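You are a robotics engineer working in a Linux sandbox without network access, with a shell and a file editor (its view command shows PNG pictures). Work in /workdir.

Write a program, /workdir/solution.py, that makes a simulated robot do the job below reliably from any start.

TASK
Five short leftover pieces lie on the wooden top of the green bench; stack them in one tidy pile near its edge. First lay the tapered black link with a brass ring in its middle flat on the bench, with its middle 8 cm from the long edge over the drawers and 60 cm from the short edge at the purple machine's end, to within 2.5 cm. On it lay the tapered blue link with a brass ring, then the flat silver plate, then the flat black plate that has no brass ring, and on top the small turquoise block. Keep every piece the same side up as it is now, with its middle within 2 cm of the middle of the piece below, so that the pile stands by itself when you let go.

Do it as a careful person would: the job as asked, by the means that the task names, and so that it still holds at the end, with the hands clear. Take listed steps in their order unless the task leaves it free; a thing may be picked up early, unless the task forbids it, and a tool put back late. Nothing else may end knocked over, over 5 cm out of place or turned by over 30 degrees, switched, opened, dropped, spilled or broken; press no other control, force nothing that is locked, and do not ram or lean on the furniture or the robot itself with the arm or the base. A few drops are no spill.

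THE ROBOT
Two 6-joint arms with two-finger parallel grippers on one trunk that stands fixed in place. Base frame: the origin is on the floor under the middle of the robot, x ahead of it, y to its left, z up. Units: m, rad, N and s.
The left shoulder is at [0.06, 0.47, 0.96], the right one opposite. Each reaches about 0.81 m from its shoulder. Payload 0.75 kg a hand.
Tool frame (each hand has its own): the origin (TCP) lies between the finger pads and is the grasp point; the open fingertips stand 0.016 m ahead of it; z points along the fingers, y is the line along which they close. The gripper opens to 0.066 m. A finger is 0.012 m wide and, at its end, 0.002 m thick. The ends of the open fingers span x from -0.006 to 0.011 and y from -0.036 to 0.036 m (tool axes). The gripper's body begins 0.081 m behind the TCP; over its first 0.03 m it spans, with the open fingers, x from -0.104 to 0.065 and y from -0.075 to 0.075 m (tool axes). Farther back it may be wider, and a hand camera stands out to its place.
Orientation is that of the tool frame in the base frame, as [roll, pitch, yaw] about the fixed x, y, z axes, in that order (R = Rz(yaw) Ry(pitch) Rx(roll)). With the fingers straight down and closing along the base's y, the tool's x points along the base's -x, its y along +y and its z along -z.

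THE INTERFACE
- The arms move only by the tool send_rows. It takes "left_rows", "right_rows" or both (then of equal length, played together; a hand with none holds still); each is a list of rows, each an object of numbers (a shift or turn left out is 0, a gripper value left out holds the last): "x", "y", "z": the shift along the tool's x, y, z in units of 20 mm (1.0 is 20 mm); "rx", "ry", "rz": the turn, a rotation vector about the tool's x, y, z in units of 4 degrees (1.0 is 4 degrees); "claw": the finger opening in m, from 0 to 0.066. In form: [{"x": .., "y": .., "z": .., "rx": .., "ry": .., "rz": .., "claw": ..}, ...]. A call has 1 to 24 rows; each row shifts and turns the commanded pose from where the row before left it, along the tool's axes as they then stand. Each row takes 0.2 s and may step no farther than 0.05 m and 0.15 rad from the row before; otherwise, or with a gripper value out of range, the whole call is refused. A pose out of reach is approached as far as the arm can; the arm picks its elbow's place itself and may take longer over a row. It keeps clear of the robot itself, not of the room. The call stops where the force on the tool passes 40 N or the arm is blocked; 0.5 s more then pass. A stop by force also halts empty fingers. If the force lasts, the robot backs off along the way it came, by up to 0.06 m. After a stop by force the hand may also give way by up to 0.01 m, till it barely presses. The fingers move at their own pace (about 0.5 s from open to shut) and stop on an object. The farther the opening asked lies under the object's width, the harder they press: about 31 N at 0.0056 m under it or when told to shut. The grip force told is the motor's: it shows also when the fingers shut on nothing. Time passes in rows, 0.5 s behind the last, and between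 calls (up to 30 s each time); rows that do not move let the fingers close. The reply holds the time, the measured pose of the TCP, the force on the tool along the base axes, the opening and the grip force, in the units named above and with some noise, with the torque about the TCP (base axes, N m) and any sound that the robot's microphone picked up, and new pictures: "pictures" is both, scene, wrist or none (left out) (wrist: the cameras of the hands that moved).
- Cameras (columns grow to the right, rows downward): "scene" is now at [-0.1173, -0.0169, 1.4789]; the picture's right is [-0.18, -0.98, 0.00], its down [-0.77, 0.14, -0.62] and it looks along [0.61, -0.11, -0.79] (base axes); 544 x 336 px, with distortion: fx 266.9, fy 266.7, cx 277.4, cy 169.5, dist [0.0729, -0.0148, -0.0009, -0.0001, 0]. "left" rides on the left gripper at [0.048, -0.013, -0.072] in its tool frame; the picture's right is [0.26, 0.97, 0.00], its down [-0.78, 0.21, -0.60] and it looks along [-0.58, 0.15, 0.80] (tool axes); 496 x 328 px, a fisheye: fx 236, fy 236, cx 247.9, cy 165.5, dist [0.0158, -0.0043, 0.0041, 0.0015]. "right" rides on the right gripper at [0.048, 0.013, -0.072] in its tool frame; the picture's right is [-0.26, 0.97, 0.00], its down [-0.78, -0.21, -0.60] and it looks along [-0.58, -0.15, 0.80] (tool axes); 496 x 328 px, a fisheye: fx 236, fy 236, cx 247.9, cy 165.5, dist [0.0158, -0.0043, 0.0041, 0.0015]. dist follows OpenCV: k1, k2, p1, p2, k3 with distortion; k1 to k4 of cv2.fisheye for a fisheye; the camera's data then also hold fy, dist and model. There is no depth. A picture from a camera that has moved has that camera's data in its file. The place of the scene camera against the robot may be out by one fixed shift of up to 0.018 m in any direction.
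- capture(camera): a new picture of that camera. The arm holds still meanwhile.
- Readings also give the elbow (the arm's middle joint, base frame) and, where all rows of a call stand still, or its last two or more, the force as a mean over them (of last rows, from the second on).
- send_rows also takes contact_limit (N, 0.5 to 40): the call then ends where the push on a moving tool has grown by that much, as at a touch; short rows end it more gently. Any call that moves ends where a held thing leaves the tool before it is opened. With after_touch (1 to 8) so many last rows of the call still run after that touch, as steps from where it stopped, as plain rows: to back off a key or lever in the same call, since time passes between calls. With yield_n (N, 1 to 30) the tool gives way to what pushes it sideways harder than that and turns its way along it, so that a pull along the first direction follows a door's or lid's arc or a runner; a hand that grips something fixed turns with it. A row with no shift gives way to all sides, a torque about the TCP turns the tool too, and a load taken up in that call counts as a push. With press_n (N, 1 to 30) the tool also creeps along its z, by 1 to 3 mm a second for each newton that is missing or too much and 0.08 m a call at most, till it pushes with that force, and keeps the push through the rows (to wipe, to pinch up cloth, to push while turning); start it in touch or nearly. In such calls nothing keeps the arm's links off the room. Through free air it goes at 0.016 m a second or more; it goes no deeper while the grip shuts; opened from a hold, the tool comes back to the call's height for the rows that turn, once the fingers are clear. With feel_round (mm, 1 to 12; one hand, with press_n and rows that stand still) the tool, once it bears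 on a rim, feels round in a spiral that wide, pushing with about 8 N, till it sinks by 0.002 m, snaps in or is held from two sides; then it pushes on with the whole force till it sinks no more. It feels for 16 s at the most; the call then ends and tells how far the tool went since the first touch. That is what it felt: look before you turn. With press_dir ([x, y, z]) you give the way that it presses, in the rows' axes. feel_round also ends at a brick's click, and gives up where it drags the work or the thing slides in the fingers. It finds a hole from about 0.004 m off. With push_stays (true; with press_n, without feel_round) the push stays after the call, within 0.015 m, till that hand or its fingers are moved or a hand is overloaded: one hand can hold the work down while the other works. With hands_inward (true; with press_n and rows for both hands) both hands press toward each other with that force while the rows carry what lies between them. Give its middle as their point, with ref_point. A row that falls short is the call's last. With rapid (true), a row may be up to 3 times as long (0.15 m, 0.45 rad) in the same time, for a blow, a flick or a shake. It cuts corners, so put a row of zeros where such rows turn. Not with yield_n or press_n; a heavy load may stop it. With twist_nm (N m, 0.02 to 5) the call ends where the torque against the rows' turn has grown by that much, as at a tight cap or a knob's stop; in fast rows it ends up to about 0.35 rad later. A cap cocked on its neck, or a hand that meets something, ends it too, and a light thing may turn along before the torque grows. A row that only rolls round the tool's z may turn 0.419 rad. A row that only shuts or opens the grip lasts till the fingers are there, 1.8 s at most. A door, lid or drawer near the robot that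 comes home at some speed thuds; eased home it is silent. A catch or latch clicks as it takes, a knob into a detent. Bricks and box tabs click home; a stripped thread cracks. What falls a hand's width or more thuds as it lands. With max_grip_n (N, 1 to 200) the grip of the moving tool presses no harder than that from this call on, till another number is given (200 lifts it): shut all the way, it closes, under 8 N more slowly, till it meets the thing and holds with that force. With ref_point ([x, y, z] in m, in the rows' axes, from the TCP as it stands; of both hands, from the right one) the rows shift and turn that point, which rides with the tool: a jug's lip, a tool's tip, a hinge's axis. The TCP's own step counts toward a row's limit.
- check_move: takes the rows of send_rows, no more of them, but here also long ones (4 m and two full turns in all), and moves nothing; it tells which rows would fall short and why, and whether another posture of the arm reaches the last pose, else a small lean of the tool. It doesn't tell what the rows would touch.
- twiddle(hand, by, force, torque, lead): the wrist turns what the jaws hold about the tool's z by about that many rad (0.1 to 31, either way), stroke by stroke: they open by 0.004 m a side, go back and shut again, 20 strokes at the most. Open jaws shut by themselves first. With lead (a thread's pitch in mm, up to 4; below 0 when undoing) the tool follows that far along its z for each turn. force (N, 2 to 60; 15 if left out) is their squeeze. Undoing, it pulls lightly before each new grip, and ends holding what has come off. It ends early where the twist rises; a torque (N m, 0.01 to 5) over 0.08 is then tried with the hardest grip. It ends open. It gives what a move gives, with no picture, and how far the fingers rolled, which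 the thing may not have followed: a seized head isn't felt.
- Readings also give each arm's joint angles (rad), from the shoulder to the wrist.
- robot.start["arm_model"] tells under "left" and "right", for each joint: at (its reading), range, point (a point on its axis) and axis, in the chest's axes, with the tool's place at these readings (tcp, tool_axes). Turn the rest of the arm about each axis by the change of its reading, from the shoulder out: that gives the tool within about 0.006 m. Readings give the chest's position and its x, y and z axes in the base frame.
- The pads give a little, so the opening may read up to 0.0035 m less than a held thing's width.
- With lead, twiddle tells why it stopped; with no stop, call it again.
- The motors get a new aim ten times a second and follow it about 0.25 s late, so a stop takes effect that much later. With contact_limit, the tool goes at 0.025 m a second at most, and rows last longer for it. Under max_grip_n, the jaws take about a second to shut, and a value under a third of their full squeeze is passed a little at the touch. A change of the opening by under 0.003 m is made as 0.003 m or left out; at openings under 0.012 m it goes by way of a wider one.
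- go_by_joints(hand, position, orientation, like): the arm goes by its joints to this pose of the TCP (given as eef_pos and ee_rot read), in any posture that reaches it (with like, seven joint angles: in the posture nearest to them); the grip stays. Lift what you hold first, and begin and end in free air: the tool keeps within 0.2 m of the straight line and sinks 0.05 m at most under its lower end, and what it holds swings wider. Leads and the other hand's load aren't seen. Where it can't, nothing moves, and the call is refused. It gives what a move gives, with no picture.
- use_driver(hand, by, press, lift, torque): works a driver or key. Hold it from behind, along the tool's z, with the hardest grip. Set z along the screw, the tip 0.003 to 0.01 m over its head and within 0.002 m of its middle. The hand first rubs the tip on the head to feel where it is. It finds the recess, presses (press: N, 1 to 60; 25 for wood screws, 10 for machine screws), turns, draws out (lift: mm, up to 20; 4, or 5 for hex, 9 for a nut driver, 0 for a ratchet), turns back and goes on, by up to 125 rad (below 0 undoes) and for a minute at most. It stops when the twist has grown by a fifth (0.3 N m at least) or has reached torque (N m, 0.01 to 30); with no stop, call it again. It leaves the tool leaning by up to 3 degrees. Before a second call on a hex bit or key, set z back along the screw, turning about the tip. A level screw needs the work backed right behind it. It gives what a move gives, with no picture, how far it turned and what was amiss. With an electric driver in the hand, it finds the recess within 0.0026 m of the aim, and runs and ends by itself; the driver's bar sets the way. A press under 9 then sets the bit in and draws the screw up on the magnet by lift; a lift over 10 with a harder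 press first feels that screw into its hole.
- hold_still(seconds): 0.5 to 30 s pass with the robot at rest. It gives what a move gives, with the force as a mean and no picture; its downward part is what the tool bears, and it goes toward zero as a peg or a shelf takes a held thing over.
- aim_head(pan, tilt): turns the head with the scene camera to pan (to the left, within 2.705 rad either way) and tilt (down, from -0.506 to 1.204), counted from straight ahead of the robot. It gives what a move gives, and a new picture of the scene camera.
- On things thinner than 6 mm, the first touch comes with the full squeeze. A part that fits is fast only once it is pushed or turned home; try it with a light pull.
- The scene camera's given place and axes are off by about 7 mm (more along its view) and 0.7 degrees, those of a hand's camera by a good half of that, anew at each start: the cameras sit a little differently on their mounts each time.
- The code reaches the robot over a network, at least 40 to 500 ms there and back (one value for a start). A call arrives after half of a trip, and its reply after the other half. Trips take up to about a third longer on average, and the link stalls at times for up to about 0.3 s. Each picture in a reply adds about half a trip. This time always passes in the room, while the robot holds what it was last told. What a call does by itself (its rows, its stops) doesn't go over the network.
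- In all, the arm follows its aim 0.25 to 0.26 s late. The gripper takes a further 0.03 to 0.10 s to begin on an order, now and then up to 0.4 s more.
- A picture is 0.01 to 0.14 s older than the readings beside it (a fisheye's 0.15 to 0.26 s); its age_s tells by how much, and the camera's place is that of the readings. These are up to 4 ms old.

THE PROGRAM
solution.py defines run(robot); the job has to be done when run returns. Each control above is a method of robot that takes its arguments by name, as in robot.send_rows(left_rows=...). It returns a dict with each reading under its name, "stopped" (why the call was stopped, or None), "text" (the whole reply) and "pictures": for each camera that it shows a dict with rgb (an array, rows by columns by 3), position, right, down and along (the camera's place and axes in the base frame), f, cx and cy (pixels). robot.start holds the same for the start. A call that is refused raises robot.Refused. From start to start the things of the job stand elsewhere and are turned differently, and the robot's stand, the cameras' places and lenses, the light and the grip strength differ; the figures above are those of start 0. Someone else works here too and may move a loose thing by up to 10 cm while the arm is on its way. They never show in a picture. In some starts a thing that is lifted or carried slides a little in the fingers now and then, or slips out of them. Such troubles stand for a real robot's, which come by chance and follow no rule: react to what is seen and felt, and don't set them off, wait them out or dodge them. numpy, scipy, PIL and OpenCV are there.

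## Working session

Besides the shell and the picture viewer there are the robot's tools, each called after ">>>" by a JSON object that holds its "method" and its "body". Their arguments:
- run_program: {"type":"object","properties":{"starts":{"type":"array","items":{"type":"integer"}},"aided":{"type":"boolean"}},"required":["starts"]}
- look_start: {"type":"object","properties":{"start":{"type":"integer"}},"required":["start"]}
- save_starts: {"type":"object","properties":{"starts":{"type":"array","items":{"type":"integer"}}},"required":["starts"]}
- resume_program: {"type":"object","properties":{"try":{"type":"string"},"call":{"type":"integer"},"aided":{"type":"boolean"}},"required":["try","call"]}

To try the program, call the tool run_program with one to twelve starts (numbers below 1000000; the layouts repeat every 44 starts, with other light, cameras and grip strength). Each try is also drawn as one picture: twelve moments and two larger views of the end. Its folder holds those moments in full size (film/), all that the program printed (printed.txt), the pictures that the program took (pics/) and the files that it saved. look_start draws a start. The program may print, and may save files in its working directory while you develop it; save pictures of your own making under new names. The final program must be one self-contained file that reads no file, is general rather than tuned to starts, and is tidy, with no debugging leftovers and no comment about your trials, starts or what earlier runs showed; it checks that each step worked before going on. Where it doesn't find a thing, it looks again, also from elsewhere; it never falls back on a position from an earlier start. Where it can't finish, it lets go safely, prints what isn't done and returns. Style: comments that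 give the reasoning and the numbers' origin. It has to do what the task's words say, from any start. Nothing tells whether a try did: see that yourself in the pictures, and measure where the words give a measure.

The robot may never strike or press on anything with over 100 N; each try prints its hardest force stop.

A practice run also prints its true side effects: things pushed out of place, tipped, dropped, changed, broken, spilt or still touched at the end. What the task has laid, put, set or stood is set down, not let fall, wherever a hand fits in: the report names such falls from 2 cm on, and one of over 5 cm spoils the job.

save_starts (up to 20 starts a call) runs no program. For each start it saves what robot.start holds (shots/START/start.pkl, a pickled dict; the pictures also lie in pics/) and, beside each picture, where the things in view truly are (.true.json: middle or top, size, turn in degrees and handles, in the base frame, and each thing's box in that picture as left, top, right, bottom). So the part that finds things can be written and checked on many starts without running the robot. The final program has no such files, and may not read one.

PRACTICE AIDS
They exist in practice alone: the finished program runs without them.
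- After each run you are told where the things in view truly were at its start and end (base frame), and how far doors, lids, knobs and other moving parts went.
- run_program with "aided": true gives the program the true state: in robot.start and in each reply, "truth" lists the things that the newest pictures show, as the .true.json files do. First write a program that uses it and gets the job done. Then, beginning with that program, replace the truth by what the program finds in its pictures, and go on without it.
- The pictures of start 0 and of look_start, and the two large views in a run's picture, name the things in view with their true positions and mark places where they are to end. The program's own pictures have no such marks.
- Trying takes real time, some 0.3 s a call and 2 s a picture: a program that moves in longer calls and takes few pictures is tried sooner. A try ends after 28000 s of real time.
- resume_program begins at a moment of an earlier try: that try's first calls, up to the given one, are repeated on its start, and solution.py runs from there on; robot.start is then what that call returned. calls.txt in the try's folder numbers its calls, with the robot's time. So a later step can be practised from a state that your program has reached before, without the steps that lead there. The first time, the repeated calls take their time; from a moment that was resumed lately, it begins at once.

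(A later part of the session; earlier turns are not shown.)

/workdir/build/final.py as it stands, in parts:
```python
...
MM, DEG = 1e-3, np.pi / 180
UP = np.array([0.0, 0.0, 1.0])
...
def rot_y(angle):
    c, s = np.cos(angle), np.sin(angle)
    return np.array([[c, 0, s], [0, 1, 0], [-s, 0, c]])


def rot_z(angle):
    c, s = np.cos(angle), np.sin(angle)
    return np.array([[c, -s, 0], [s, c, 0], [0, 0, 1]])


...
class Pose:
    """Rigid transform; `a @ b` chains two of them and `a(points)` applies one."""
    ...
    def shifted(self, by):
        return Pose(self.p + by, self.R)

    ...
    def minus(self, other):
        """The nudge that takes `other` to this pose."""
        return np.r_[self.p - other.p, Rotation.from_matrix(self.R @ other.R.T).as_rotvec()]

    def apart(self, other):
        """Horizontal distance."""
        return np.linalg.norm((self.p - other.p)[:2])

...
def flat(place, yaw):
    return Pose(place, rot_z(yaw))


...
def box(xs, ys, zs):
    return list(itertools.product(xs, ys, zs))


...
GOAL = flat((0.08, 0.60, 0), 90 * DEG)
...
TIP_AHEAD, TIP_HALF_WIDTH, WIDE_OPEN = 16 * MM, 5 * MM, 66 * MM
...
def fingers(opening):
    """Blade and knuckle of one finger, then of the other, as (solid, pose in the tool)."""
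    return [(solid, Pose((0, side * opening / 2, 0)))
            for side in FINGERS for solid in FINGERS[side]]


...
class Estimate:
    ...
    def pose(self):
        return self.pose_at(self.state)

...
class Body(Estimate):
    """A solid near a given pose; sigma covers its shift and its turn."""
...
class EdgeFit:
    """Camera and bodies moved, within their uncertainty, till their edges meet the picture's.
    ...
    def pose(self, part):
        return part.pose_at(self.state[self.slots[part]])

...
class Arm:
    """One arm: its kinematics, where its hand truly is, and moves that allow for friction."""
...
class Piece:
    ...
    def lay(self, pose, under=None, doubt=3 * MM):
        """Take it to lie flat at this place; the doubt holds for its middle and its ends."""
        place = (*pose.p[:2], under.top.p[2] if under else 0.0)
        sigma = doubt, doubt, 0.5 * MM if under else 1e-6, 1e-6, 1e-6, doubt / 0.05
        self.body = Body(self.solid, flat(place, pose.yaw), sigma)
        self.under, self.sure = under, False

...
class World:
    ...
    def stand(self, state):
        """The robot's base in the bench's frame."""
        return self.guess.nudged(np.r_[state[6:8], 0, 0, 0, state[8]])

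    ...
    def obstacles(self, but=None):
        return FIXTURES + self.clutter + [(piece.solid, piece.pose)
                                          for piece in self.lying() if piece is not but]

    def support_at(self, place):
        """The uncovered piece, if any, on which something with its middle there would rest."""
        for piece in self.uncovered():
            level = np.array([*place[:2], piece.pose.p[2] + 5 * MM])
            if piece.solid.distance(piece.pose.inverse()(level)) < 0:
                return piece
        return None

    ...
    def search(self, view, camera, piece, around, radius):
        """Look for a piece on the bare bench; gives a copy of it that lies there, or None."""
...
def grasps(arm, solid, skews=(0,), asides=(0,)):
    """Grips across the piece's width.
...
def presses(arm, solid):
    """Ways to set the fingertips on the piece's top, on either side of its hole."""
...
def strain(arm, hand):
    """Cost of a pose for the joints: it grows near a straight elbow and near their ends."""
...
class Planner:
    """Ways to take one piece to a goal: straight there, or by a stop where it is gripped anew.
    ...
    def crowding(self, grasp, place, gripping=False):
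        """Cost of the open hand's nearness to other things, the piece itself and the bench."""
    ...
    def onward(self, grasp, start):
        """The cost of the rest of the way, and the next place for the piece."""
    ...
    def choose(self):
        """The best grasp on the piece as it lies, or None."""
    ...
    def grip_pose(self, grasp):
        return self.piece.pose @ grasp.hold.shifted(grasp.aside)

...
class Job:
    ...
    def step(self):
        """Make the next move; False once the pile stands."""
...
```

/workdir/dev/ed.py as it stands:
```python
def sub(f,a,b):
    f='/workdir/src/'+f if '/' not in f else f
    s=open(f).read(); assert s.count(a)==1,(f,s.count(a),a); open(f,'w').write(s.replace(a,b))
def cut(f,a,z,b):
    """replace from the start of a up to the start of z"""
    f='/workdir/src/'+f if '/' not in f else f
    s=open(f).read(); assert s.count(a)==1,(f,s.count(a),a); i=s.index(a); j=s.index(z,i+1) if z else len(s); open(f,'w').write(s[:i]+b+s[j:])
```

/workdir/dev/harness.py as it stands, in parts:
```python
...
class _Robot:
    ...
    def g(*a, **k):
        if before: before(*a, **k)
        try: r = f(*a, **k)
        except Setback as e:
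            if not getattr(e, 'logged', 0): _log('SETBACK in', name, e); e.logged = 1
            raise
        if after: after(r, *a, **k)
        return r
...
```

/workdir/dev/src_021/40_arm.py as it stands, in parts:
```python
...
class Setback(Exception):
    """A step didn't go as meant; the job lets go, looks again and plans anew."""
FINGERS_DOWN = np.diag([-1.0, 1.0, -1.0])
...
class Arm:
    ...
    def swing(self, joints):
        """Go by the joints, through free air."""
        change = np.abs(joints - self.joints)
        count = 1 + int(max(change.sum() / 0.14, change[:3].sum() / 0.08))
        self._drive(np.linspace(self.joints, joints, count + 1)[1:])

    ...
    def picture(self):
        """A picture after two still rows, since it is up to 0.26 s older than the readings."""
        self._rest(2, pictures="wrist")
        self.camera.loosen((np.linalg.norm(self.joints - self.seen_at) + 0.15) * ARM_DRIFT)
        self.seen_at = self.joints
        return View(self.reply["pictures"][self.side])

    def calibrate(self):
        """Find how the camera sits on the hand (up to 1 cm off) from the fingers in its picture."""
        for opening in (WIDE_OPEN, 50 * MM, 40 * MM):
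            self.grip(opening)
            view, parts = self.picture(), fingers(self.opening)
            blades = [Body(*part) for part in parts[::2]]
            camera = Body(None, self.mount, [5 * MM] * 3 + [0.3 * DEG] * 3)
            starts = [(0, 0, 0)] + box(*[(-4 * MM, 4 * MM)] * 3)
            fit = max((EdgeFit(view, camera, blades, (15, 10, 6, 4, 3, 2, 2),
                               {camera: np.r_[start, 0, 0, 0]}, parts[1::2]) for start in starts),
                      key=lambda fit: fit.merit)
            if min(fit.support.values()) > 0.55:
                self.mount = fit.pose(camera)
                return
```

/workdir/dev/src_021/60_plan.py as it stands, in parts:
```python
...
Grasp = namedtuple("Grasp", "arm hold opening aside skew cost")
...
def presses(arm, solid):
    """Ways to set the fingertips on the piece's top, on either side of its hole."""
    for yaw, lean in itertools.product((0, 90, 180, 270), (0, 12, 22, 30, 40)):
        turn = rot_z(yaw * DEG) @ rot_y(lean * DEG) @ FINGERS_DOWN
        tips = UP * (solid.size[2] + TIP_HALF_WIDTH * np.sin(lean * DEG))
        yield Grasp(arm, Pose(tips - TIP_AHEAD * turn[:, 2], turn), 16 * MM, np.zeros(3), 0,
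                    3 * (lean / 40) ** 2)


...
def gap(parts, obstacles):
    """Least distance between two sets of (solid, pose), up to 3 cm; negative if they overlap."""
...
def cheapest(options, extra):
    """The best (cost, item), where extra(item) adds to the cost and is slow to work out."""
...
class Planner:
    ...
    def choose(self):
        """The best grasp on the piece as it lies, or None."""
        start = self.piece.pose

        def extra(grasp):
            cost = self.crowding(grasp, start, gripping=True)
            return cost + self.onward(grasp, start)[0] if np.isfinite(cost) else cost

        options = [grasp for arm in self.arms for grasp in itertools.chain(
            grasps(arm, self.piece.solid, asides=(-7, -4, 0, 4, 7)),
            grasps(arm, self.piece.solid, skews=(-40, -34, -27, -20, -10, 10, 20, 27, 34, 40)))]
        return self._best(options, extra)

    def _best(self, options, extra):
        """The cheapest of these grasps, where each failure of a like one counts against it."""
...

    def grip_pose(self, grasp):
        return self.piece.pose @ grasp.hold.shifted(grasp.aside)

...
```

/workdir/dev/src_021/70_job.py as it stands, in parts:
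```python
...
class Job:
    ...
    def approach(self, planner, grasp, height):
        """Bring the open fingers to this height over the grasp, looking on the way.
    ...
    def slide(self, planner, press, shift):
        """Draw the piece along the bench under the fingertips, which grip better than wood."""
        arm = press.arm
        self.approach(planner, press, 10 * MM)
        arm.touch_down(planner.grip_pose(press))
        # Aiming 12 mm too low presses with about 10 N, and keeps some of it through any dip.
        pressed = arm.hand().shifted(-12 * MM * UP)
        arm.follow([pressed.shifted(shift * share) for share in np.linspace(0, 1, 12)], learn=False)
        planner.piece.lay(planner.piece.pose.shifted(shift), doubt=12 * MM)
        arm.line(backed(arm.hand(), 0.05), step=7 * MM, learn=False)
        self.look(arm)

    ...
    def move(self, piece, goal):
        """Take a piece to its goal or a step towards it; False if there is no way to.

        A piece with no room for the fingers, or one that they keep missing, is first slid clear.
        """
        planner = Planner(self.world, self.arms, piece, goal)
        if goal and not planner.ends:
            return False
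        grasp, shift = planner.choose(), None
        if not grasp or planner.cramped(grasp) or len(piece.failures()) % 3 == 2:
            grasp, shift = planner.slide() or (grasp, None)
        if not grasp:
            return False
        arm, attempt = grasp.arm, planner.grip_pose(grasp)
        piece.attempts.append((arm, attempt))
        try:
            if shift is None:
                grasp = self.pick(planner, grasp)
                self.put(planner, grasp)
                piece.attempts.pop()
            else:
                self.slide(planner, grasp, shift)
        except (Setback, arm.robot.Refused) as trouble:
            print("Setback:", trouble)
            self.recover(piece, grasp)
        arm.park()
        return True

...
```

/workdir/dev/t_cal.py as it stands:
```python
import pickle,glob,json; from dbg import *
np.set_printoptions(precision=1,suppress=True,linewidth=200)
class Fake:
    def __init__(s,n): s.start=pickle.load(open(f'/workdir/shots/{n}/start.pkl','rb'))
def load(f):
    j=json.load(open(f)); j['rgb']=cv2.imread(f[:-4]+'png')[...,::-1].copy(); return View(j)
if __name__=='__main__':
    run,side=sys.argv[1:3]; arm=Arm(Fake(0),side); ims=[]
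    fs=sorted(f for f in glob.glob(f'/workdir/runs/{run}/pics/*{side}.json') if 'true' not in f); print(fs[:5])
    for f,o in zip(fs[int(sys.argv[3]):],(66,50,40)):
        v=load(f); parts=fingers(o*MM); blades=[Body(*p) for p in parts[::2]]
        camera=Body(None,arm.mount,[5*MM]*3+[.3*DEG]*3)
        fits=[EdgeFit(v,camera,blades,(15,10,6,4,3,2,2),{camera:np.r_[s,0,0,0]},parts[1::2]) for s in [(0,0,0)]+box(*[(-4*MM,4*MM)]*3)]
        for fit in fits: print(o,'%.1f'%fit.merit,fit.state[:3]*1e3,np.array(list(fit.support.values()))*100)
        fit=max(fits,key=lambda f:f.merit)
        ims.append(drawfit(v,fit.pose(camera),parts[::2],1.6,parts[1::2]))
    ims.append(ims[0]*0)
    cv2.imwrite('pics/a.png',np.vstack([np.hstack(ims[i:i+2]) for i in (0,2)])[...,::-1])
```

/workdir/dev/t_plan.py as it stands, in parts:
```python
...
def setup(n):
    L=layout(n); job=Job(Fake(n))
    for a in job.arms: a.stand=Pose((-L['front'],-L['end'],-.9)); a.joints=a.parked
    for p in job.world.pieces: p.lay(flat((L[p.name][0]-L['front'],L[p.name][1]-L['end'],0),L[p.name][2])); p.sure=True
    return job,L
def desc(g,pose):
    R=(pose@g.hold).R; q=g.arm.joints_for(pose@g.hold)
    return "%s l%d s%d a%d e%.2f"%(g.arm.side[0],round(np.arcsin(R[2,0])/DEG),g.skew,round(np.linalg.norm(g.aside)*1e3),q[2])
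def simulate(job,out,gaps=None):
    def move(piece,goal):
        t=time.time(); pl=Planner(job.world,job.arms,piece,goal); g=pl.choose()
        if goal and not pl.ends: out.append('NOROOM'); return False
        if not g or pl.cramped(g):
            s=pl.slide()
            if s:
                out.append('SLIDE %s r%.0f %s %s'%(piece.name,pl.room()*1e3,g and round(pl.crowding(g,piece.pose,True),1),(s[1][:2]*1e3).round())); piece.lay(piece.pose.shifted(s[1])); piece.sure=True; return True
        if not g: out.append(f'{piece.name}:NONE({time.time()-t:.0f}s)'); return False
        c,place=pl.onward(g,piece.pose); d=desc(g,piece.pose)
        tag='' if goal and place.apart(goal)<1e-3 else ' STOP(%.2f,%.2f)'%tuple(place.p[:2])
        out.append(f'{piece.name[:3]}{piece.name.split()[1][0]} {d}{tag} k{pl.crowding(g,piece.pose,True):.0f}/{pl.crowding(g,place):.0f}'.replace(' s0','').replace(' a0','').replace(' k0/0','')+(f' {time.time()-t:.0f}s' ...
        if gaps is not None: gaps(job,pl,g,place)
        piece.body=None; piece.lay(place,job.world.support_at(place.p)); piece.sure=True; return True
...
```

View /workdir/pics/a.png

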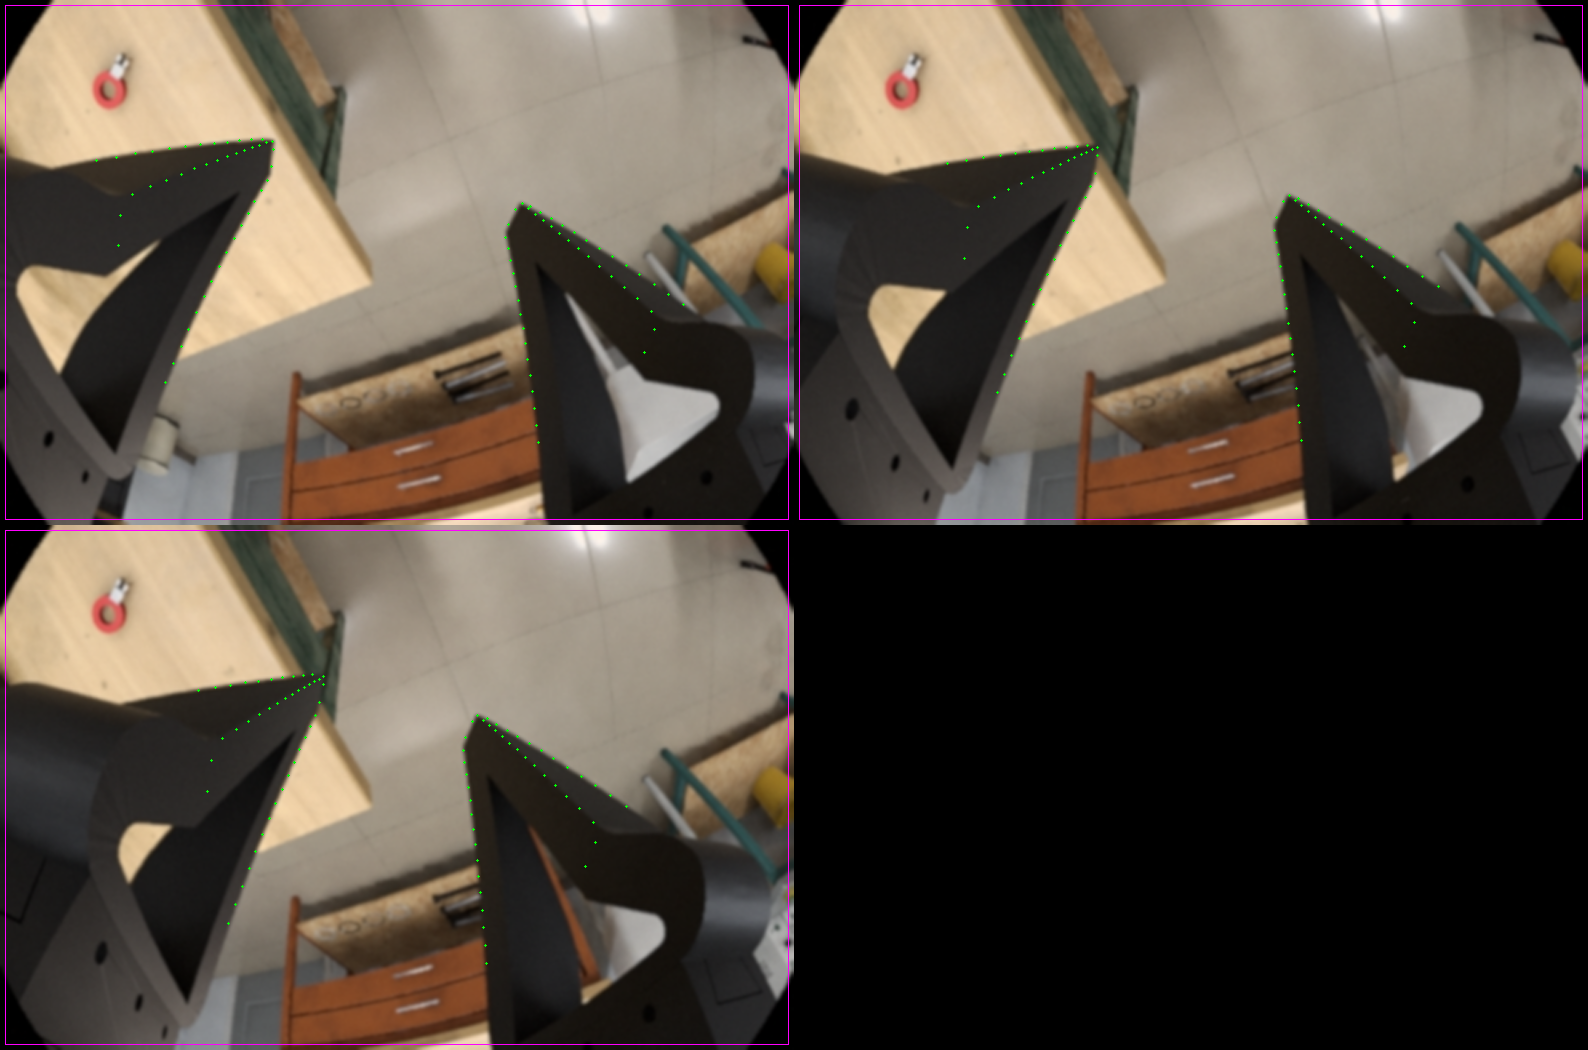

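```bash
cd /workdir && export PYTHONPATH=$PYTHONPATH:dev && cat > dev/t_cal2.py <<'E'
from t_cal import *
import time,re
M=np.array([[float(x) for x in re.search(r'\[(.*)\]',l).group(1).split()] for f in glob.glob('/workdir/runs/0[12][3-9]_*/log.txt') for l in open(f) if ' mount ' in l])
print(len(M),'sd',M.std(0),'max',np.abs(M).max(0),'norm max',np.sort(np.linalg.norm(M,axis=1))[-8:])
for n in range(20,44):
  for side in ('left','right'):
    arm=Arm(Fake(n),side); run=f'02{0 if n<32 else 1}_start{n}'
    fs=sorted(f for f in glob.glob(f'/workdir/runs/{run}/pics/*{side}.json') if 'true' not in f)
    v=load(fs[1]); parts=fingers(66*MM); blades=[Body(*p) for p in parts[::2]]
    camera=Body(None,arm.mount,[5*MM]*3+[.3*DEG]*3); t=time.time()
    starts=box((-12,-6,0,6,12),(-12,-6,0,6,12),(-6,0,6))
    fits=[EdgeFit(v,camera,blades,(15,10,6,4,3,2,2),{camera:np.r_[np.array(s)*MM,0,0,0]},parts[1::2]) for s in starts]
    t=time.time()-t
    fit=max(fits,key=lambda f:f.merit); ok=[np.linalg.norm((f.state-fit.state)[:3])<MM for f in fits]
    second=max([f.merit for f,o in zip(fits,ok) if np.linalg.norm((f.state-fit.state)[:3])>2.5*MM])
    print(n,side,fit.state[:3]*1e3,'merit %.0f second %.0f'%(fit.merit,second),np.array(list(fit.support.values()))*100,'hits',sum(ok),'%.1fs'%t,flush=True)
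E
python dev/t_cal2.py
```

```text
136 sd [3.4 2.3 4.4] max [11.1  6.6 11.6] norm max [11.5 11.7 12.9 13.  13.  13.1 13.1 15.8]
20 left [ 0.1 -1.2 -3. ] merit 55 second 37 [91.3 82.6] hits 10 1.4s
20 right [-2.1  2.2 -3.9] merit 58 second 38 [80.  91.3] hits 10 1.2s
21 left [-1.4  1.7 -4.5] merit 54 second 41 [91.3 86.7] hits 9 1.3s
21 right [-3.2  0.7  3.4] merit 54 second 32 [63.  91.5] hits 10 1.3s
22 left [ 0.4 -2.4 -0.3] merit 62 second 44 [91.3 87. ] hits 10 1.3s
22 right [-4.5  0.5  1.9] merit 48 second 34 [88.9 78.3] hits 10 1.3s
23 left [  2.3  -0.3 -10.6] merit 59 second 46 [89.1 86.7] hits 4 1.3s
23 right [-2.7 -2.7 -6.5] merit 53 second 34 [82.2 89.1] hits 10 1.4s
24 left [-4.8  3.8  3.3] merit 65 second 42 [93.5 87. ] hits 11 1.3s
24 right [-4.   2.8  1.4] merit 59 second 38 [84.4 91.3] hits 11 1.4s
25 left [ 0.2 -1.  -5.1] merit 52 second 35 [89.1 88.9] hits 9 1.3s
25 right [ 0.2  2.1 -5.7] merit 56 second 33 [71.1 91.3] hits 11 1.3s
26 left [-2.2 -1.6  1.2] merit 53 second 39 [91.3 80.4] hits 12 1.3s
26 right [-2.5  4.5 -0.4] merit 53 second 34 [64.4 89.1] hits 12 1.4s
27 left [-4.7 -0.6  4.7] merit 58 second 40 [91.5 80.4] hits 9 1.3s
27 right [-0.5 -0.8  2.7] merit 53 second 34 [89.1 91.5] hits 9 1.3s
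28 left [ 0.2 -0.1 -2. ] merit 51 second 36 [89.1 78.3] hits 12 1.3s
28 right [-9.7  3.2 -5. ] merit 53 second 43 [65.9 91.3] hits 10 1.3s
29 left [-5.  -2.3 -1.5] merit 55 second 42 [91.3 77.8] hits 11 1.4s
29 right [-1.3 -2.4 -8.2] merit 55 second 33 [81.8 91.1] hits 9 1.4s
30 left [-2.4 -1.9 -3.4] merit 54 second 40 [89.1 64.4] hits 10 1.4s
30 right [-6.3  5.2  1.7] merit 58 second 35 [64.4 91.3] hits 10 1.5s
31 left [-9.1 -4.4  4.8] merit 57 second 38 [84.8 84.4] hits 6 1.4s
31 right [-6.8 -0.6  5.3] merit 61 second 37 [84.8 91.3] hits 10 1.4s
32 left [-11.1   0.4   2.9] merit 48 second 39 [91.3 62.2] hits 7 1.4s
32 right [-1.2  2.6 -3. ] merit 54 second 32 [64.4 91.3] hits 12 1.4s
33 left [-6.6  3.7  3. ] merit 60 second 39 [91.3 82.2] hits 8 1.6s
33 right [ 0.4 -0.1 -4.1] merit 59 second 38 [91.1 91.3] hits 10 1.4s
34 left [ 1.9 -5.9 -9.6] merit 54 second 45 [91.3 88.9] hits 8 1.5s
34 right [ 1.  -4.   2.4] merit 53 second 40 [66.  80.9] hits 10 1.5s
35 left [-6.3  1.  -0.2] merit 54 second 39 [91.3 62.2] hits 9 1.4s
35 right [-10.2   3.5   4. ] merit 55 second 41 [66.7 91.3] hits 12 1.8s
36 left [-7.8 -0.5  6.2] merit 51 second 43 [91.3 65.2] hits 10 1.4s
36 right [-4.2  1.   0.4] merit 53 second 40 [64.4 91.3] hits 10 1.3s
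37 left [-1.3  1.2 -2.7] merit 59 second 40 [91.3 86.7] hits 6 1.4s
37 right [-5.7  3.  -3.8] merit 53 second 44 [84.1 89.1] hits 9 1.4s
38 left [-1.2  0.8 -6.8] merit 55 second 38 [87.  86.7] hits 6 1.4s
38 right [-1.7  0.5 -3.1] merit 53 second 40 [64.4 91.3] hits 12 1.4s
39 left [-0.4  1.2 -9.9] merit 59 second 43 [91.1 86.4] hits 4 1.4s
39 right [ 2.9  3.5 -8.6] merit 49 second 30 [64.4 80.4] hits 8 1.4s
40 left [-1.8 -0.4 -7.3] merit 46 second 38 [89.1 75. ] hits 7 1.4s
40 right [-0.6 -2.   1.6] merit 49 second 31 [63.  73.9] hits 9 1.5s
41 left [-10.9   3.1  -2.6] merit 47 second 39 [91.3 66.7] hits 9 1.4s
41 right [-1.3  1.7 -5.5] merit 55 second 36 [64.4 91.3] hits 12 1.4s
42 left [ 2.  -3.8 -1. ] merit 61 second 37 [91.5 89.1] hits 7 1.5s
42 right [-2.1  6.  -0.5] merit 56 second 33 [86.7 91.3] hits 11 1.4s
43 left [-2.4  1.4  2.5] merit 52 second 41 [91.3 82.6] hits 9 1.4s
43 right [-5.5 -1.7  3.1] merit 53 second 42 [63.  91.3] hits 10 1.4s
```

```bash
cd /workdir && export PYTHONPATH=$PYTHONPATH:dev && cat > dev/t_block.py <<'E'
from t_plan import *
def last(n,pos,yaw):
    job,L=setup(n); ps=job.world.pieces
    for i in range(4): ps[i].lay(GOAL,ps[i-1] if i else None); ps[i].sure=True
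    ps[4].lay(flat((*pos,0),yaw*DEG)); ps[4].sure=True
    return job
if __name__=='__main__':
  for n,pos,yaw in [(34,(.305,.523),90),(34,(.281,.542),88),(39,(.289,.515),90),(39,(.278,.549),87)]:
    for e in (0,-1.5,1.5):
        job=last(n,pos,yaw); out=[]
        for a in job.arms: a.camera.state[1:3]=e*DEG
        simulate(job,out); print(n,pos,e,' | '.join(out),flush=True)
    job=last(n,pos,yaw); p=job.world.pieces[4]; pl=Planner(job.world,job.arms,p,job.world.pieces[3].top)
    for a in job.arms:
        print(a.side,'dist %.3f'%(a.stand@Pose(a.shoulder)).apart(p.pose))
        print('  grips',[(desc(g,p.pose),round(float(strain(a,pl.grip_pose(g))),1),round(float(pl.crowding(g,p.pose,True)),1)) for g in grasps(a,p.solid,skews=(-40,-27,-10,0,10,27,40)) if np.isfinite(strain(a,pl.grip_pose(g)))])
        print('  press',[(round((p.pose@g.hold).yaw/DEG),desc(g,p.pose),round(float(strain(a,pl.grip_pose(g))),1),round(float(pl.crowding(g,p.pose)),1)) for g in presses(a,p.solid) if np.isfinite(strain(a,pl.grip_pose(g)))])
E
python dev/t_block.py
```

```text
34 (0.305, 0.523) 0 SLIDE turquoise block r14 None [-12.  22.] | turquoise block:NONE(0s) | FAIL there is no way to bring the turquoise block to the pile
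34 (0.305, 0.523) -1.5 SLIDE turquoise block r14 None [-12.  22.] | turquoise block:NONE(0s) | FAIL there is no way to bring the turquoise block to the pile
34 (0.305, 0.523) 1.5 SLIDE turquoise block r14 None [-12.  22.] | turquoise block:NONE(0s) | FAIL there is no way to bring the turquoise block to the pile
left dist 0.772
  grips []
  press []
right dist 0.672
  grips [('r l-45 s-40 a0 e0.94', 0.0, inf), ('r l-45 s-27 a0 e0.82', 0.0, inf), ('r l-45 s-10 a0 e0.53', 3.0, inf), ('r l-40 s-40 a0 e0.82', 0.0, inf), ('r l-40 s-27 a0 e0.71', 0.4, inf), ('r l-40 s-10 a0 e0.39', 7.0, inf), ('r l-35 s-40 a0 e0.68', 0.6, inf), ('r l-35 s-27 a0 e0.56', 2.2, inf), ('r l-30 s-40 a0 e0.50', 3.6, inf), ('r l30 s-40 a0 e0.50', 4.1, inf), ('r l35 s-40 a0 e0.68', 1.0, inf), ('r l35 s-27 a0 e0.56', 2.2, inf), ('r l40 s-40 a0 e0.82', 0.0, inf), ('r l40 s-27 a0 e0.71', 0.4, inf), ('r l40 s-10 a0 e0.39', 7.0, inf)]
  press [(0, 'r l40 s0 a0 e0.59', 1.8, 0.7)]
34 (0.281, 0.542) 0 turquoise block:NONE(0s) | FAIL there is no way to bring the turquoise block to the pile
34 (0.281, 0.542) -1.5 turquoise block:NONE(0s) | FAIL there is no way to bring the turquoise block to the pile
34 (0.281, 0.542) 1.5 turquoise block:NONE(0s) | FAIL there is no way to bring the turquoise block to the pile
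left dist 0.742
  grips []
  press []
right dist 0.664
  grips [('r l-45 s-40 a0 e1.01', 0.0, inf), ('r l-45 s-27 a0 e0.93', 0.0, inf), ('r l-45 s-10 a0 e0.71', 0.4, inf), ('r l-45 s0 a0 e0.47', 4.3, inf), ('r l-40 s-40 a0 e0.90', 0.0, inf), ('r l-40 s-27 a0 e0.82', 0.0, inf), ('r l-40 s-10 a0 e0.60', 1.7, inf), ('r l-35 s-40 a0 e0.77', 0.1, inf), ('r l-35 s-27 a0 e0.69', 0.5, inf), ('r l-35 s-10 a0 e0.45', 4.9, inf), ('r l-30 s-40 a0 e0.61', 1.4, inf), ('r l-30 s-27 a0 e0.52', 3.0, inf), ('r l30 s-40 a0 e0.61', 3.4, inf), ('r l30 s-27 a0 e0.52', 3.0, inf), ('r l35 s-40 a0 e0.77', 1.5, inf), ('r l35 s-27 a0 e0.69', 0.5, inf), ('r l35 s-10 a0 e0.45', 4.9, inf), ('r l40 s-40 a0 e0.90', 0.8, inf), ('r l40 s-27 a0 e0.82', 0.0, inf), ('r l40 s-10 a0 e0.60', 1.7, inf)]
  press [(-2, 'r l40 s0 a0 e0.58', 1.8, 1.1)]
39 (0.289, 0.515) 0 SLIDE turquoise block r6 None [ 0. 25.] | turquoise block:NONE(0s) | FAIL there is no way to bring the turquoise block to the pile
39 (0.289, 0.515) -1.5 SLIDE turquoise block r6 None [ 0. 25.] | turquoise block:NONE(0s) | FAIL there is no way to bring the turquoise block to the pile
39 (0.289, 0.515) 1.5 SLIDE turquoise block r6 None [ 0. 25.] | turquoise block:NONE(0s) | FAIL there is no way to bring the turquoise block to the pile
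left dist 0.837
  grips []
  press []
right dist 0.669
  grips [('r l-45 s-40 a0 e0.92', 0.0, inf), ('r l-45 s-27 a0 e0.78', 0.1, inf), ('r l-45 s-10 a0 e0.40', 6.7, inf), ('r l-40 s-40 a0 e0.81', 0.0, inf), ('r l-40 s-27 a0 e0.66', 0.8, inf), ('r l-35 s-40 a0 e0.67', 0.7, inf), ('r l-35 s-27 a0 e0.52', 3.2, inf), ('r l-30 s-40 a0 e0.49', 3.7, inf), ('r l30 s-40 a0 e0.49', 3.7, inf), ('r l35 s-40 a0 e0.67', 0.7, inf), ('r l35 s-27 a0 e0.52', 3.2, inf), ('r l40 s-40 a0 e0.81', 0.0, inf), ('r l40 s-27 a0 e0.66', 0.8, inf)]
  press [(0, 'r l40 s0 a0 e0.71', 0.4, 0.0)]
39 (0.278, 0.549) 0 turquoise block:NONE(0s) | FAIL there is no way to bring the turquoise block to the pile
39 (0.278, 0.549) -1.5 turquoise block:NONE(0s) | FAIL there is no way to bring the turquoise block to the pile
39 (0.278, 0.549) 1.5 turquoise block:NONE(0s) | FAIL there is no way to bring the turquoise block to the pile
left dist 0.805
  grips []
  press []
right dist 0.677
  grips [('r l-45 s-40 a0 e0.90', 0.0, inf), ('r l-45 s-27 a0 e0.78', 0.0, inf), ('r l-45 s-10 a0 e0.46', 4.6, inf), ('r l-40 s-40 a0 e0.78', 0.1, inf), ('r l-40 s-27 a0 e0.66', 0.8, inf), ('r l-35 s-40 a0 e0.63', 1.2, inf), ('r l-35 s-27 a0 e0.50', 3.5, inf), ('r l-30 s-40 a0 e0.43', 5.6, inf), ('r l30 s-40 a0 e0.43', 6.0, inf), ('r l35 s-40 a0 e0.63', 1.6, inf), ('r l35 s-27 a0 e0.50', 3.5, inf), ('r l40 s-40 a0 e0.78', 0.1, inf), ('r l40 s-27 a0 e0.66', 0.8, inf)]
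  press [(-3, 'r l40 s0 a0 e0.52', 3.0, 1.9)]
```

```bash
cd /workdir && export PYTHONPATH=$PYTHONPATH:dev && (python dev/t_plan.py 20 21 22 23 24 25 26 27 28 29 30 31 > /tmp/p1.txt & python dev/t_plan.py 32 33 34 35 36 37 38 39 40 41 42 43 > /tmp/p2.txt; wait; cat /tmp/p1.txt /tmp/p2.txt)
```

```text
20 f0.30 e-0.50 blal l l12 e1.01 | blul l l0 e1.64 | silp r l40 e1.68 | blap l l0 e1.56 | turb l l0 e1.04 k0/3
21 f0.35 e-0.55 blal l l12 e0.92 | blul l l12 e1.38 | silp r l35 e1.50 | blap l l12 e0.96 | turb l l22 e1.02 k0/3
22 f0.40 e-0.50 blal l l12 e0.85 | blul l l12 e1.29 | silp l l-45 e0.68 | blap l l12 e0.94 | turb l l35 e0.74 k0/3
23 f0.30 e-0.70 blal r l12 e0.74 | blul r l12 e0.83 | silp r l0 e1.95 | blap l l-40 e1.89 | turb l l40 e0.89 k0/3
24 f0.35 e-0.50 blal l l12 e0.77 | blul l l0 e1.47 | silp l l-45 e0.75 | blap l l0 e1.58 | turb l l40 e0.69 k0/3
25 f0.35 e-0.60 blal r l22 e1.16 | blul l l22 e1.16 | silp r l22 e1.03 | blap l l-22 e1.50 | turb l l-45 a4 e0.43 k1/3
26 f0.25 e-0.55 blal l l22 e0.94 | blul l l0 e1.41 | silp r l22 e1.88 | blap l l0 e1.78 | turb l l-45 s40 e0.82 STOP(0.16,0.70) k9/4 | turb l l0 e1.20 k0/3
27 f0.35 e-0.50 blal l l12 e0.95 | blul l l12 a4 e0.83 k1/0 | SLIDE silver plate r15 9.3 [-22.  12.] | silp r l12 e0.86 STOP(0.08,0.40) 11s | silp l l-40 e0.80 | blap l l0 e1.40 | turb l l35 e0.73 k0/3
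28 f0.40 e-0.60 blal r l35 e1.02 | blul l l35 e1.55 | silp r l35 e1.21 | blap l l-35 e1.51 | turb l l40 e0.58 k0/3
29 f0.25 e-0.75 blal r l0 e1.33 | blul r l22 e0.82 | silp r l0 e2.02 | blap l l-45 e1.99 11s | turb r l-22 e0.77 k0/3
30 f0.25 e-0.65 blal r l12 e0.78 | blul l l22 e1.45 | SLIDE silver plate r24 2.6 [-12.  22.] | silp r l0 e1.34 | blap l l-22 e1.36 | turb l l22 e0.98 k0/3
31 f0.35 e-0.55 blal r l35 e1.04 | blul l l12 e1.17 | SLIDE silver plate r24 7.5 [-12.  22.] | silp r l35 a4 e1.15 k4/0 | blap l l12 e1.05 | turb l l40 e0.56 k0/3
32 f0.25 e-0.55 blal l l12 e0.95 | blul l l12 e0.74 | SLIDE silver plate r5 None [-25.   0.] | silp r l22 e1.39 k1/0 | blap l l0 e1.58 | turb l l40 s10 e0.69 STOP(0.22,0.70) 33s | turb l l0 e0.91 k0/3
33 f0.35 e-0.50 blal l l0 e0.84 | blul l l0 e0.97 | silp r l-45 e1.49 | blap l l0 e1.77 | turb l l-45 a4 e0.45 k1/3 13s
34 f0.30 e-0.60 blal r l12 e1.06 | blul l l12 e1.61 | SLIDE silver plate r2 None [-35.  20.] | silp r l22 e1.37 10s | blap l l-12 e1.31 | SLIDE turquoise block r14 None [-12.  22.] | turquoise block:NONE(0s) | FAIL there is no way to bring the turquoise block to the pile
35 f0.30 e-0.55 blal l l-45 e0.69 | blul l l0 e0.89 | silp l l22 e0.89 | blap l l12 e1.67 | turb l l40 e0.56 k0/3
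36 f0.30 e-0.50 blal l l22 e0.87 | blul l l22 e0.83 | silp r l12 a4 e1.12 STOP(0.08,0.45) k2/0 | silp l l22 e0.75 | blap l l0 e0.96 | turb l l-45 s20 e0.61 STOP(0.16,0.70) 14s | turb l l0 e1.15 k0/3
37 f0.25 e-0.55 blal l l0 e1.15 | blul l l0 e1.27 | silp r l22 e1.88 | blap l l0 e1.33 | turb l l-45 s20 e0.88 STOP(0.22,0.70) 58s | turb l l0 e0.91 k0/3
38 f0.30 e-0.60 blal r l22 e0.83 | blul l l12 e1.34 | silp r l12 e1.42 | blap l l-12 e1.22 | turb l l-45 s27 e0.58 STOP(0.16,0.70) k1/1 | turb l l22 e1.10 k0/3
39 f0.35 e-0.65 blal r l22 e0.85 | blul l l-30 e1.50 | SLIDE silver plate r18 5.8 [-12.  22.] | silp r l12 e1.26 | blap l l-35 e1.51 | SLIDE turquoise block r6 None [ 0. 25.] | turquoise block:NONE(0s) | FAIL there is no way to bring the turquoise block to the pile
40 f0.35 e-0.50 blal l l40 e0.61 | blul l l0 e1.76 | silp l l-45 e0.78 | blap l l0 e1.18 | turb l l12 e1.11 k0/3
41 f0.30 e-0.70 blal r l12 e0.86 | blul l l40 e1.61 | silp r l12 e1.00 | blap l l-40 e0.72 | turb r l35 e0.66 k0/3
42 f0.35 e-0.55 SLIDE black link r18 10.7 [-12.  22.] | blal r l30 a4 e0.83 k4/0 | blul l l12 e1.41 | silp r l35 e1.72 | blap l l12 e1.19 | turb l l40 e0.62 k0/3
43 f0.35 e-0.50 blal l l22 e0.93 | blul l l12 e0.77 | silp r l-45 a4 e1.45 k2/0 12s | blap l l0 e1.56 | turb l l40 e0.60 k0/3
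```

```bash
cd /workdir && export PYTHONPATH=$PYTHONPATH:dev && cat > /tmp/e1.py <<'E'
from ed import *
cut('40_arm.py','    def calibrate(self):',None,'''    def calibrate(self):
        """Find how the camera sits on the hand (up to 15 mm off) from the fingers in its picture.

        The fit only pulls in from some 5 mm away, so it starts from a grid of 6 mm.
        """
        self.grip(WIDE_OPEN)
        starts = np.array(box(range(-12, 13, 6), range(-12, 13, 6), range(-9, 10, 6))) * MM
        for roll in (0.5, -1.0, 0.5):       # after a miss, to put something else behind the fingers
            view, parts = self.picture(), fingers(self.opening)
            blades = [Body(*part) for part in parts[::2]]
            camera = Body(None, self.mount, [5 * MM] * 3 + [0.3 * DEG] * 3)
            fit = max((EdgeFit(view, camera, blades, (15, 10, 6, 4, 3, 2, 2),
                               {camera: np.r_[start, 0, 0, 0]}, parts[1::2]) for start in starts),
                      key=lambda fit: fit.merit)
            if min(fit.support.values()) > 0.5:
                self.mount = fit.pose(camera)
                return
            self.swing(self.joints + (0, 0, 0, 0, 0, roll))
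        raise Setback(f"the {self.side} hand's camera doesn't make out its fingers")
''')
sub('60_plan.py','''    for yaw, lean in itertools.product((0, 90, 180, 270), (0, 12, 22, 30, 40)):
        turn = rot_z(yaw * DEG) @ rot_y(lean * DEG) @ FINGERS_DOWN
        tips = UP * (solid.size[2] + TIP_HALF_WIDTH * np.sin(lean * DEG))
        yield Grasp(arm, Pose(tips - TIP_AHEAD * turn[:, 2], turn), 16 * MM, np.zeros(3), 0,
                    3 * (lean / 40) ** 2)
''','''    for yaw, lean in itertools.product(range(0, 360, 30), (-40, -30, 0, 12, 22, 30, 40)):
        turn = rot_z(yaw * DEG) @ rot_y(lean * DEG) @ FINGERS_DOWN
        tips = UP * (solid.size[2] + TIP_HALF_WIDTH * abs(np.sin(lean * DEG)))
        yield Grasp(arm, Pose(tips - TIP_AHEAD * turn[:, 2], turn), 16 * MM, np.zeros(3), 0,
                    (3 if lean > 0 else 5) * (lean / 40) ** 2)
''')
cut('60_plan.py','        return self._best(options, extra)','    def grip_pose(self, grasp):','''        return cheapest(self._priced(options), extra)[1]

    def _priced(self, options):
        """These grasps with their costs at the piece, where each failure of a like one counts."""
        def cost(grasp):
            hand = self.grip_pose(grasp)
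            failures = sum(arm is grasp.arm and np.linalg.norm(hand.minus(tried)[3:]) < 20 * DEG
                           for arm, tried in self.piece.failures())
            return grasp.cost + strain(grasp.arm, hand) + 4 * failures

        return [(cost(grasp), grasp) for grasp in options]

    def room(self, place):
        return gap([(self.piece.solid, place)], self.obstacles)

    def cramped(self, grasp):
        """Whether the fingers would come within about 6 mm of a close neighbour."""
        place = self.piece.pose
        return self.room(place) < 25 * MM and self.crowding(grasp, place, gripping=True) > 2

    def difficulty(self, place):
        """How badly the piece would lie there: by its best square grip, its room and its way.

        Where no grip is at hand, the way to the pile still leads towards both arms.
        """
        grip = cheapest([(grasp.cost + strain(arm, place @ grasp.hold), grasp)
                         for arm in self.arms for grasp in grasps(arm, self.piece.solid)],
                        lambda grasp: self.crowding(grasp, place, gripping=True))[0]
        return min(grip, 12) + 150 * (30 * MM - self.room(place)) + 30 * place.apart(GOAL)

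    def slide(self):
        """A way to press on the piece and a shift to where it lies better; None if none."""
        if self.piece.under:
            return None
        start = self.piece.pose
        now, least = self.difficulty(start), min(self.room(start), 10 * MM) - MM
        options = self._priced(press for arm in self.arms for press in presses(arm, self.piece.solid))
        best = np.inf, None
        for way, length in itertools.product(range(0, 360, 30), (0.025, 0.04, 0.06, 0.09)):
            shift = rot_z(way * DEG) @ (length, 0, 0)
            path = [start.shifted(shift * share) for share in np.linspace(0, 1, 5)]
            # Its middle stays 4 cm inside the bench, and it comes no nearer to anything on the way.
            if path[-1].p[0] < 0.04 or min(map(self.room, path)) < least:
                continue
            # The soft arm may leave it a quarter short.
            after = (self.difficulty(path[-2]) + self.difficulty(path[-1])) / 2
            if after < now - 0.5 and after + 50 * length < best[0]:
                cost, press = cheapest(
                    [(cost + strain(press.arm, path[-1] @ press.hold), press)
                     for cost, press in options if np.isfinite(cost)],
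                    lambda press: max(self.crowding(press, place) for place in path[::2]))
                best = min(best, (cost + after + 50 * length, (press, shift)),
                           key=lambda option: option[0])
        return best[1]

''')
sub('70_job.py','''        planner.piece.lay(planner.piece.pose.shifted(shift), doubt=12 * MM)
''','''        piece.lay(piece.pose.shifted(shift), doubt=12 * MM)
        # A grip that failed before, as in glare, is still in doubt a little further on.
        piece.attempts = [(other, hand.shifted(shift)) for other, hand in piece.attempts]
''')
sub('70_job.py','''        arm = press.arm
        self.approach(planner, press, 10 * MM)''','''        arm, piece = press.arm, planner.piece
        self.approach(planner, press, 10 * MM)''')
sub('70_job.py','''        A piece with no room for the fingers, or one that they keep missing, is first slid clear.
''','''        A piece that the fingers can't get round, or that they keep missing, is first slid clear.
''')
E
python /tmp/e1.py && tail -3 src/40_arm.py | cat -A | cut -c1-80 && tail -3 dev/src_021/40_arm.py | cat -A | cut -c1-80; cat build.sh; sed -i 's/pl.room()\*1e3/pl.room(piece.pose)*1e3/; s/(s\[1\]\[:2\]\*1e3).round()))/str((s[1][:2]*1e3).round())+desc(s[0],piece.pose)+" %.0fs"%(time.time()-t)))/' dev/t_plan.py && ./build.sh dev && python dev/t_block.py | grep "^3"
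```

```text
                return$
            self.swing(self.joints + (0, 0, 0, 0, 0, roll))$
        raise Setback(f"the {self.side} hand's camera doesn't make out its finge
                return$
$
$
#!/bin/sh
cd /workdir && cat src/[0-9]*.py > build/final.py && cp build/final.py solution.py
if [ "$1" = dev ]; then cat dev/harness.py >> solution.py; [ -n "$2" ] && cat dev/$2.py >> solution.py; fi
exit 0
34 (0.305, 0.523) 0 SLIDE turquoise block r14 None [-22.  12.]r l40 s0 a0 e0.59 1s | SLIDE turquoise block r26 None [-78.  45.]r l-30 s0 a0 e0.64 1s | turb l l40 e0.57 k0/3
34 (0.305, 0.523) -1.5 SLIDE turquoise block r14 None [-22.  12.]r l40 s0 a0 e0.62 1s | SLIDE turquoise block r26 None [-78.  45.]r l-30 s0 a0 e0.67 1s | turb l l-45 e0.71 k0/3
34 (0.305, 0.523) 1.5 SLIDE turquoise block r14 None [-22.  12.]r l40 s0 a0 e0.56 1s | SLIDE turquoise block r26 None [-78.  45.]r l-30 s0 a0 e0.61 1s | turb l l-45 e0.65 k0/3
34 (0.281, 0.542) 0 SLIDE turquoise block r30 None [-90.   0.]r l-30 s0 a0 e0.61 1s | turb r l22 e0.76 k0/3
34 (0.281, 0.542) -1.5 SLIDE turquoise block r30 None [-90.   0.]r l-30 s0 a0 e0.63 1s | turb r l22 e0.79 k0/3
34 (0.281, 0.542) 1.5 SLIDE turquoise block r30 None [-90.   0.]r l-30 s0 a0 e0.58 1s | turb r l22 e0.74 k0/3
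39 (0.289, 0.515) 0 SLIDE turquoise block r6 None [-52.  30.]r l-40 s0 a0 e0.71 1s | turb r l-22 s-34 e0.49 STOP(0.16,0.50) k1/1 | turb r l22 e1.00 k0/3
39 (0.289, 0.515) -1.5 SLIDE turquoise block r6 None [-52.  30.]r l-40 s0 a0 e0.74 1s | turb r l-22 s-34 e0.52 STOP(0.16,0.50) k1/1 | turb r l22 e1.03 k0/3
39 (0.289, 0.515) 1.5 SLIDE turquoise block r6 None [-52.  30.]r l-40 s0 a0 e0.68 1s | turb r l-22 s-34 e0.47 STOP(0.16,0.50) k1/1 | turb r l22 e0.98 k0/3
39 (0.278, 0.549) 0 SLIDE turquoise block r30 None [-90.   0.]r l-30 s0 a0 e0.47 1s | turb r l22 e0.64 k0/3
39 (0.278, 0.549) -1.5 SLIDE turquoise block r30 None [-90.   0.]r l-30 s0 a0 e0.49 1s | turb r l22 e0.67 k0/3
39 (0.278, 0.549) 1.5 SLIDE turquoise block r30 None [-90.   0.]r l-30 s0 a0 e0.44 1s | turb r l30 e0.77 k1/3
```

```bash
cd /workdir && export PYTHONPATH=$PYTHONPATH:dev && printf '\n\n' >> src/40_arm.py && printf '\n\n' | cat - /dev/null >/dev/null; tail -c 200 src/50_world.py | cat -A | tail -3; head -2 src/60_plan.py; ./build.sh dev && grep -h "FOUND" runs/01[3-9]*/log.txt | python -c "
import sys,re,numpy as np
D=[]
for l in sys.stdin:
    a,b=[np.array(x.split(),float) for x in re.findall(r'\[(.*?)\]',l)]
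    d=np.linalg.norm((a-b)[:2])
    if d>25: D.append((l.split()[2]+l.split()[3][0],a[:2].round(),b[:2].round(),round(d)))
print(len(D))
for d in D: print(*d,end=' ; ')
"
cat > dev/t_cover.py <<'E'
from t_plan import *
# one piece (all before it in the pile), moved by up to 10 cm; slides fall short at random
def case(n,k,rng,move=True):
    job,L=setup(n); ps=job.world.pieces
    for i in range(k): ps[i].lay(GOAL,ps[i-1] if i else None); ps[i].sure=True
    p=ps[k]; home=p.pose
    for _ in range(100*move):
        place=flat(home.p+rot_z(rng.uniform(0,7))@(rng.uniform(.04,.1),0,0),home.yaw+rng.uniform(-.3,.3))
        if place.p[0]>.025 and gap([(p.solid,place)],job.world.obstacles(but=p))>3*MM: p.lay(place); p.sure=True; break
    for a in job.arms: a.camera.state[:6]=rng.normal(0,1.2*DEG,6)
    return job,p
def play(job,p,k,rng,out):
    class Done(Exception): pass
    def move(piece,goal):
        t=time.time(); pl=Planner(job.world,job.arms,piece,goal)
        if goal and not pl.ends: out.append('NOROOM'); return False
        g=pl.choose()
        if not g or pl.cramped(g):
            s=pl.slide()
            if s:
                out.append('SLIDE%s%s %s'%('' if piece is p else piece.name,(s[1][:2]*1e3).round(),desc(s[0],piece.pose))); piece.lay(piece.pose.shifted(s[1]*rng.uniform(.7,1.05)+np.r_[rng.normal(0,.004,2),0])); piece.sure=True; return True
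        if not g: out.append(f'{piece.name}:NONE'); return False
        c,place=pl.onward(g,piece.pose); d=desc(g,piece.pose)
        tag='' if goal and place.apart(goal)<1e-3 else ' STOP(%.2f,%.2f)'%tuple(place.p[:2])
        out.append(f'{piece.name[:3]}{piece.name.split()[1][0]} {d}{tag} k{pl.crowding(g,piece.pose,True):.0f}/{pl.crowding(g,place):.0f}'.replace(' s0','').replace(' a0','').replace(' k0/0','')+(f' {time.time()-t:.0f}s' if time.time()-t>10 else ''))
        piece.body=None; piece.lay(place,job.world.support_at(place.p)); piece.sure=True
        if piece is p and not tag: raise Done
        return True
    job.move=move
    try:
        for _ in range(10):
            if not job.step(): return
        out.append('FAIL endless')
    except Done: pass
    except Setback as e: out.append('FAIL')
if __name__=='__main__':
  for seed in range(int(sys.argv[1]),int(sys.argv[2])):
    for n in range(44):
      for k in (4,2,3,0,1):
        rng=np.random.default_rng([seed,n,k]); job,p=case(n,k,rng); out=[]; pos=p.pose
        play(job,p,k,rng,out); print(seed,n,k,'(%.0f,%.0f) %.0f'%(*pos.p[:2]*1e3,pos.yaw/DEG),' | '.join(out),flush=True)
E
mkdir -p /tmp/cov && cp build/final.py /tmp/cov/ && (OMP_NUM_THREADS=1 nohup python dev/t_cover.py 0 1 > /tmp/cov/a0.txt 2>&1 &) ; sleep 5; cat /tmp/cov/a0.txt
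```

```text
                self._aim(first)$
                self.find_clutter(first)$
                return$
# ---------------------------------------------------------------- planning

12
bluel [ 83. 734.] [140. 731.] 57 ; turquoiseb [ 80. 612.] [268. 601.] 188 ; silverp [114. 484.] [398. 450.] 287 ; silverp [398. 450.] [113. 484.] 288 ; silverp [119. 632.] [399. 454.] 332 ; blackp [226. 886.] [431. 644.] 318 ; blackl [126. 604.] [ 98. 598.] 28 ; blackp [ 39. 902.] [ 61. 848.] 59 ; bluel [179. 830.] [253. 861.] 80 ; blackl [147. 703.] [192. 653.] 67 ; bluel [ 74. 735.] [ 94. 833.] 100 ; bluel [ 31. 763.] [ 31. 675.] 88 ; 0 0 4 (256,724) 101 turb l l40 e0.63 k0/3
```

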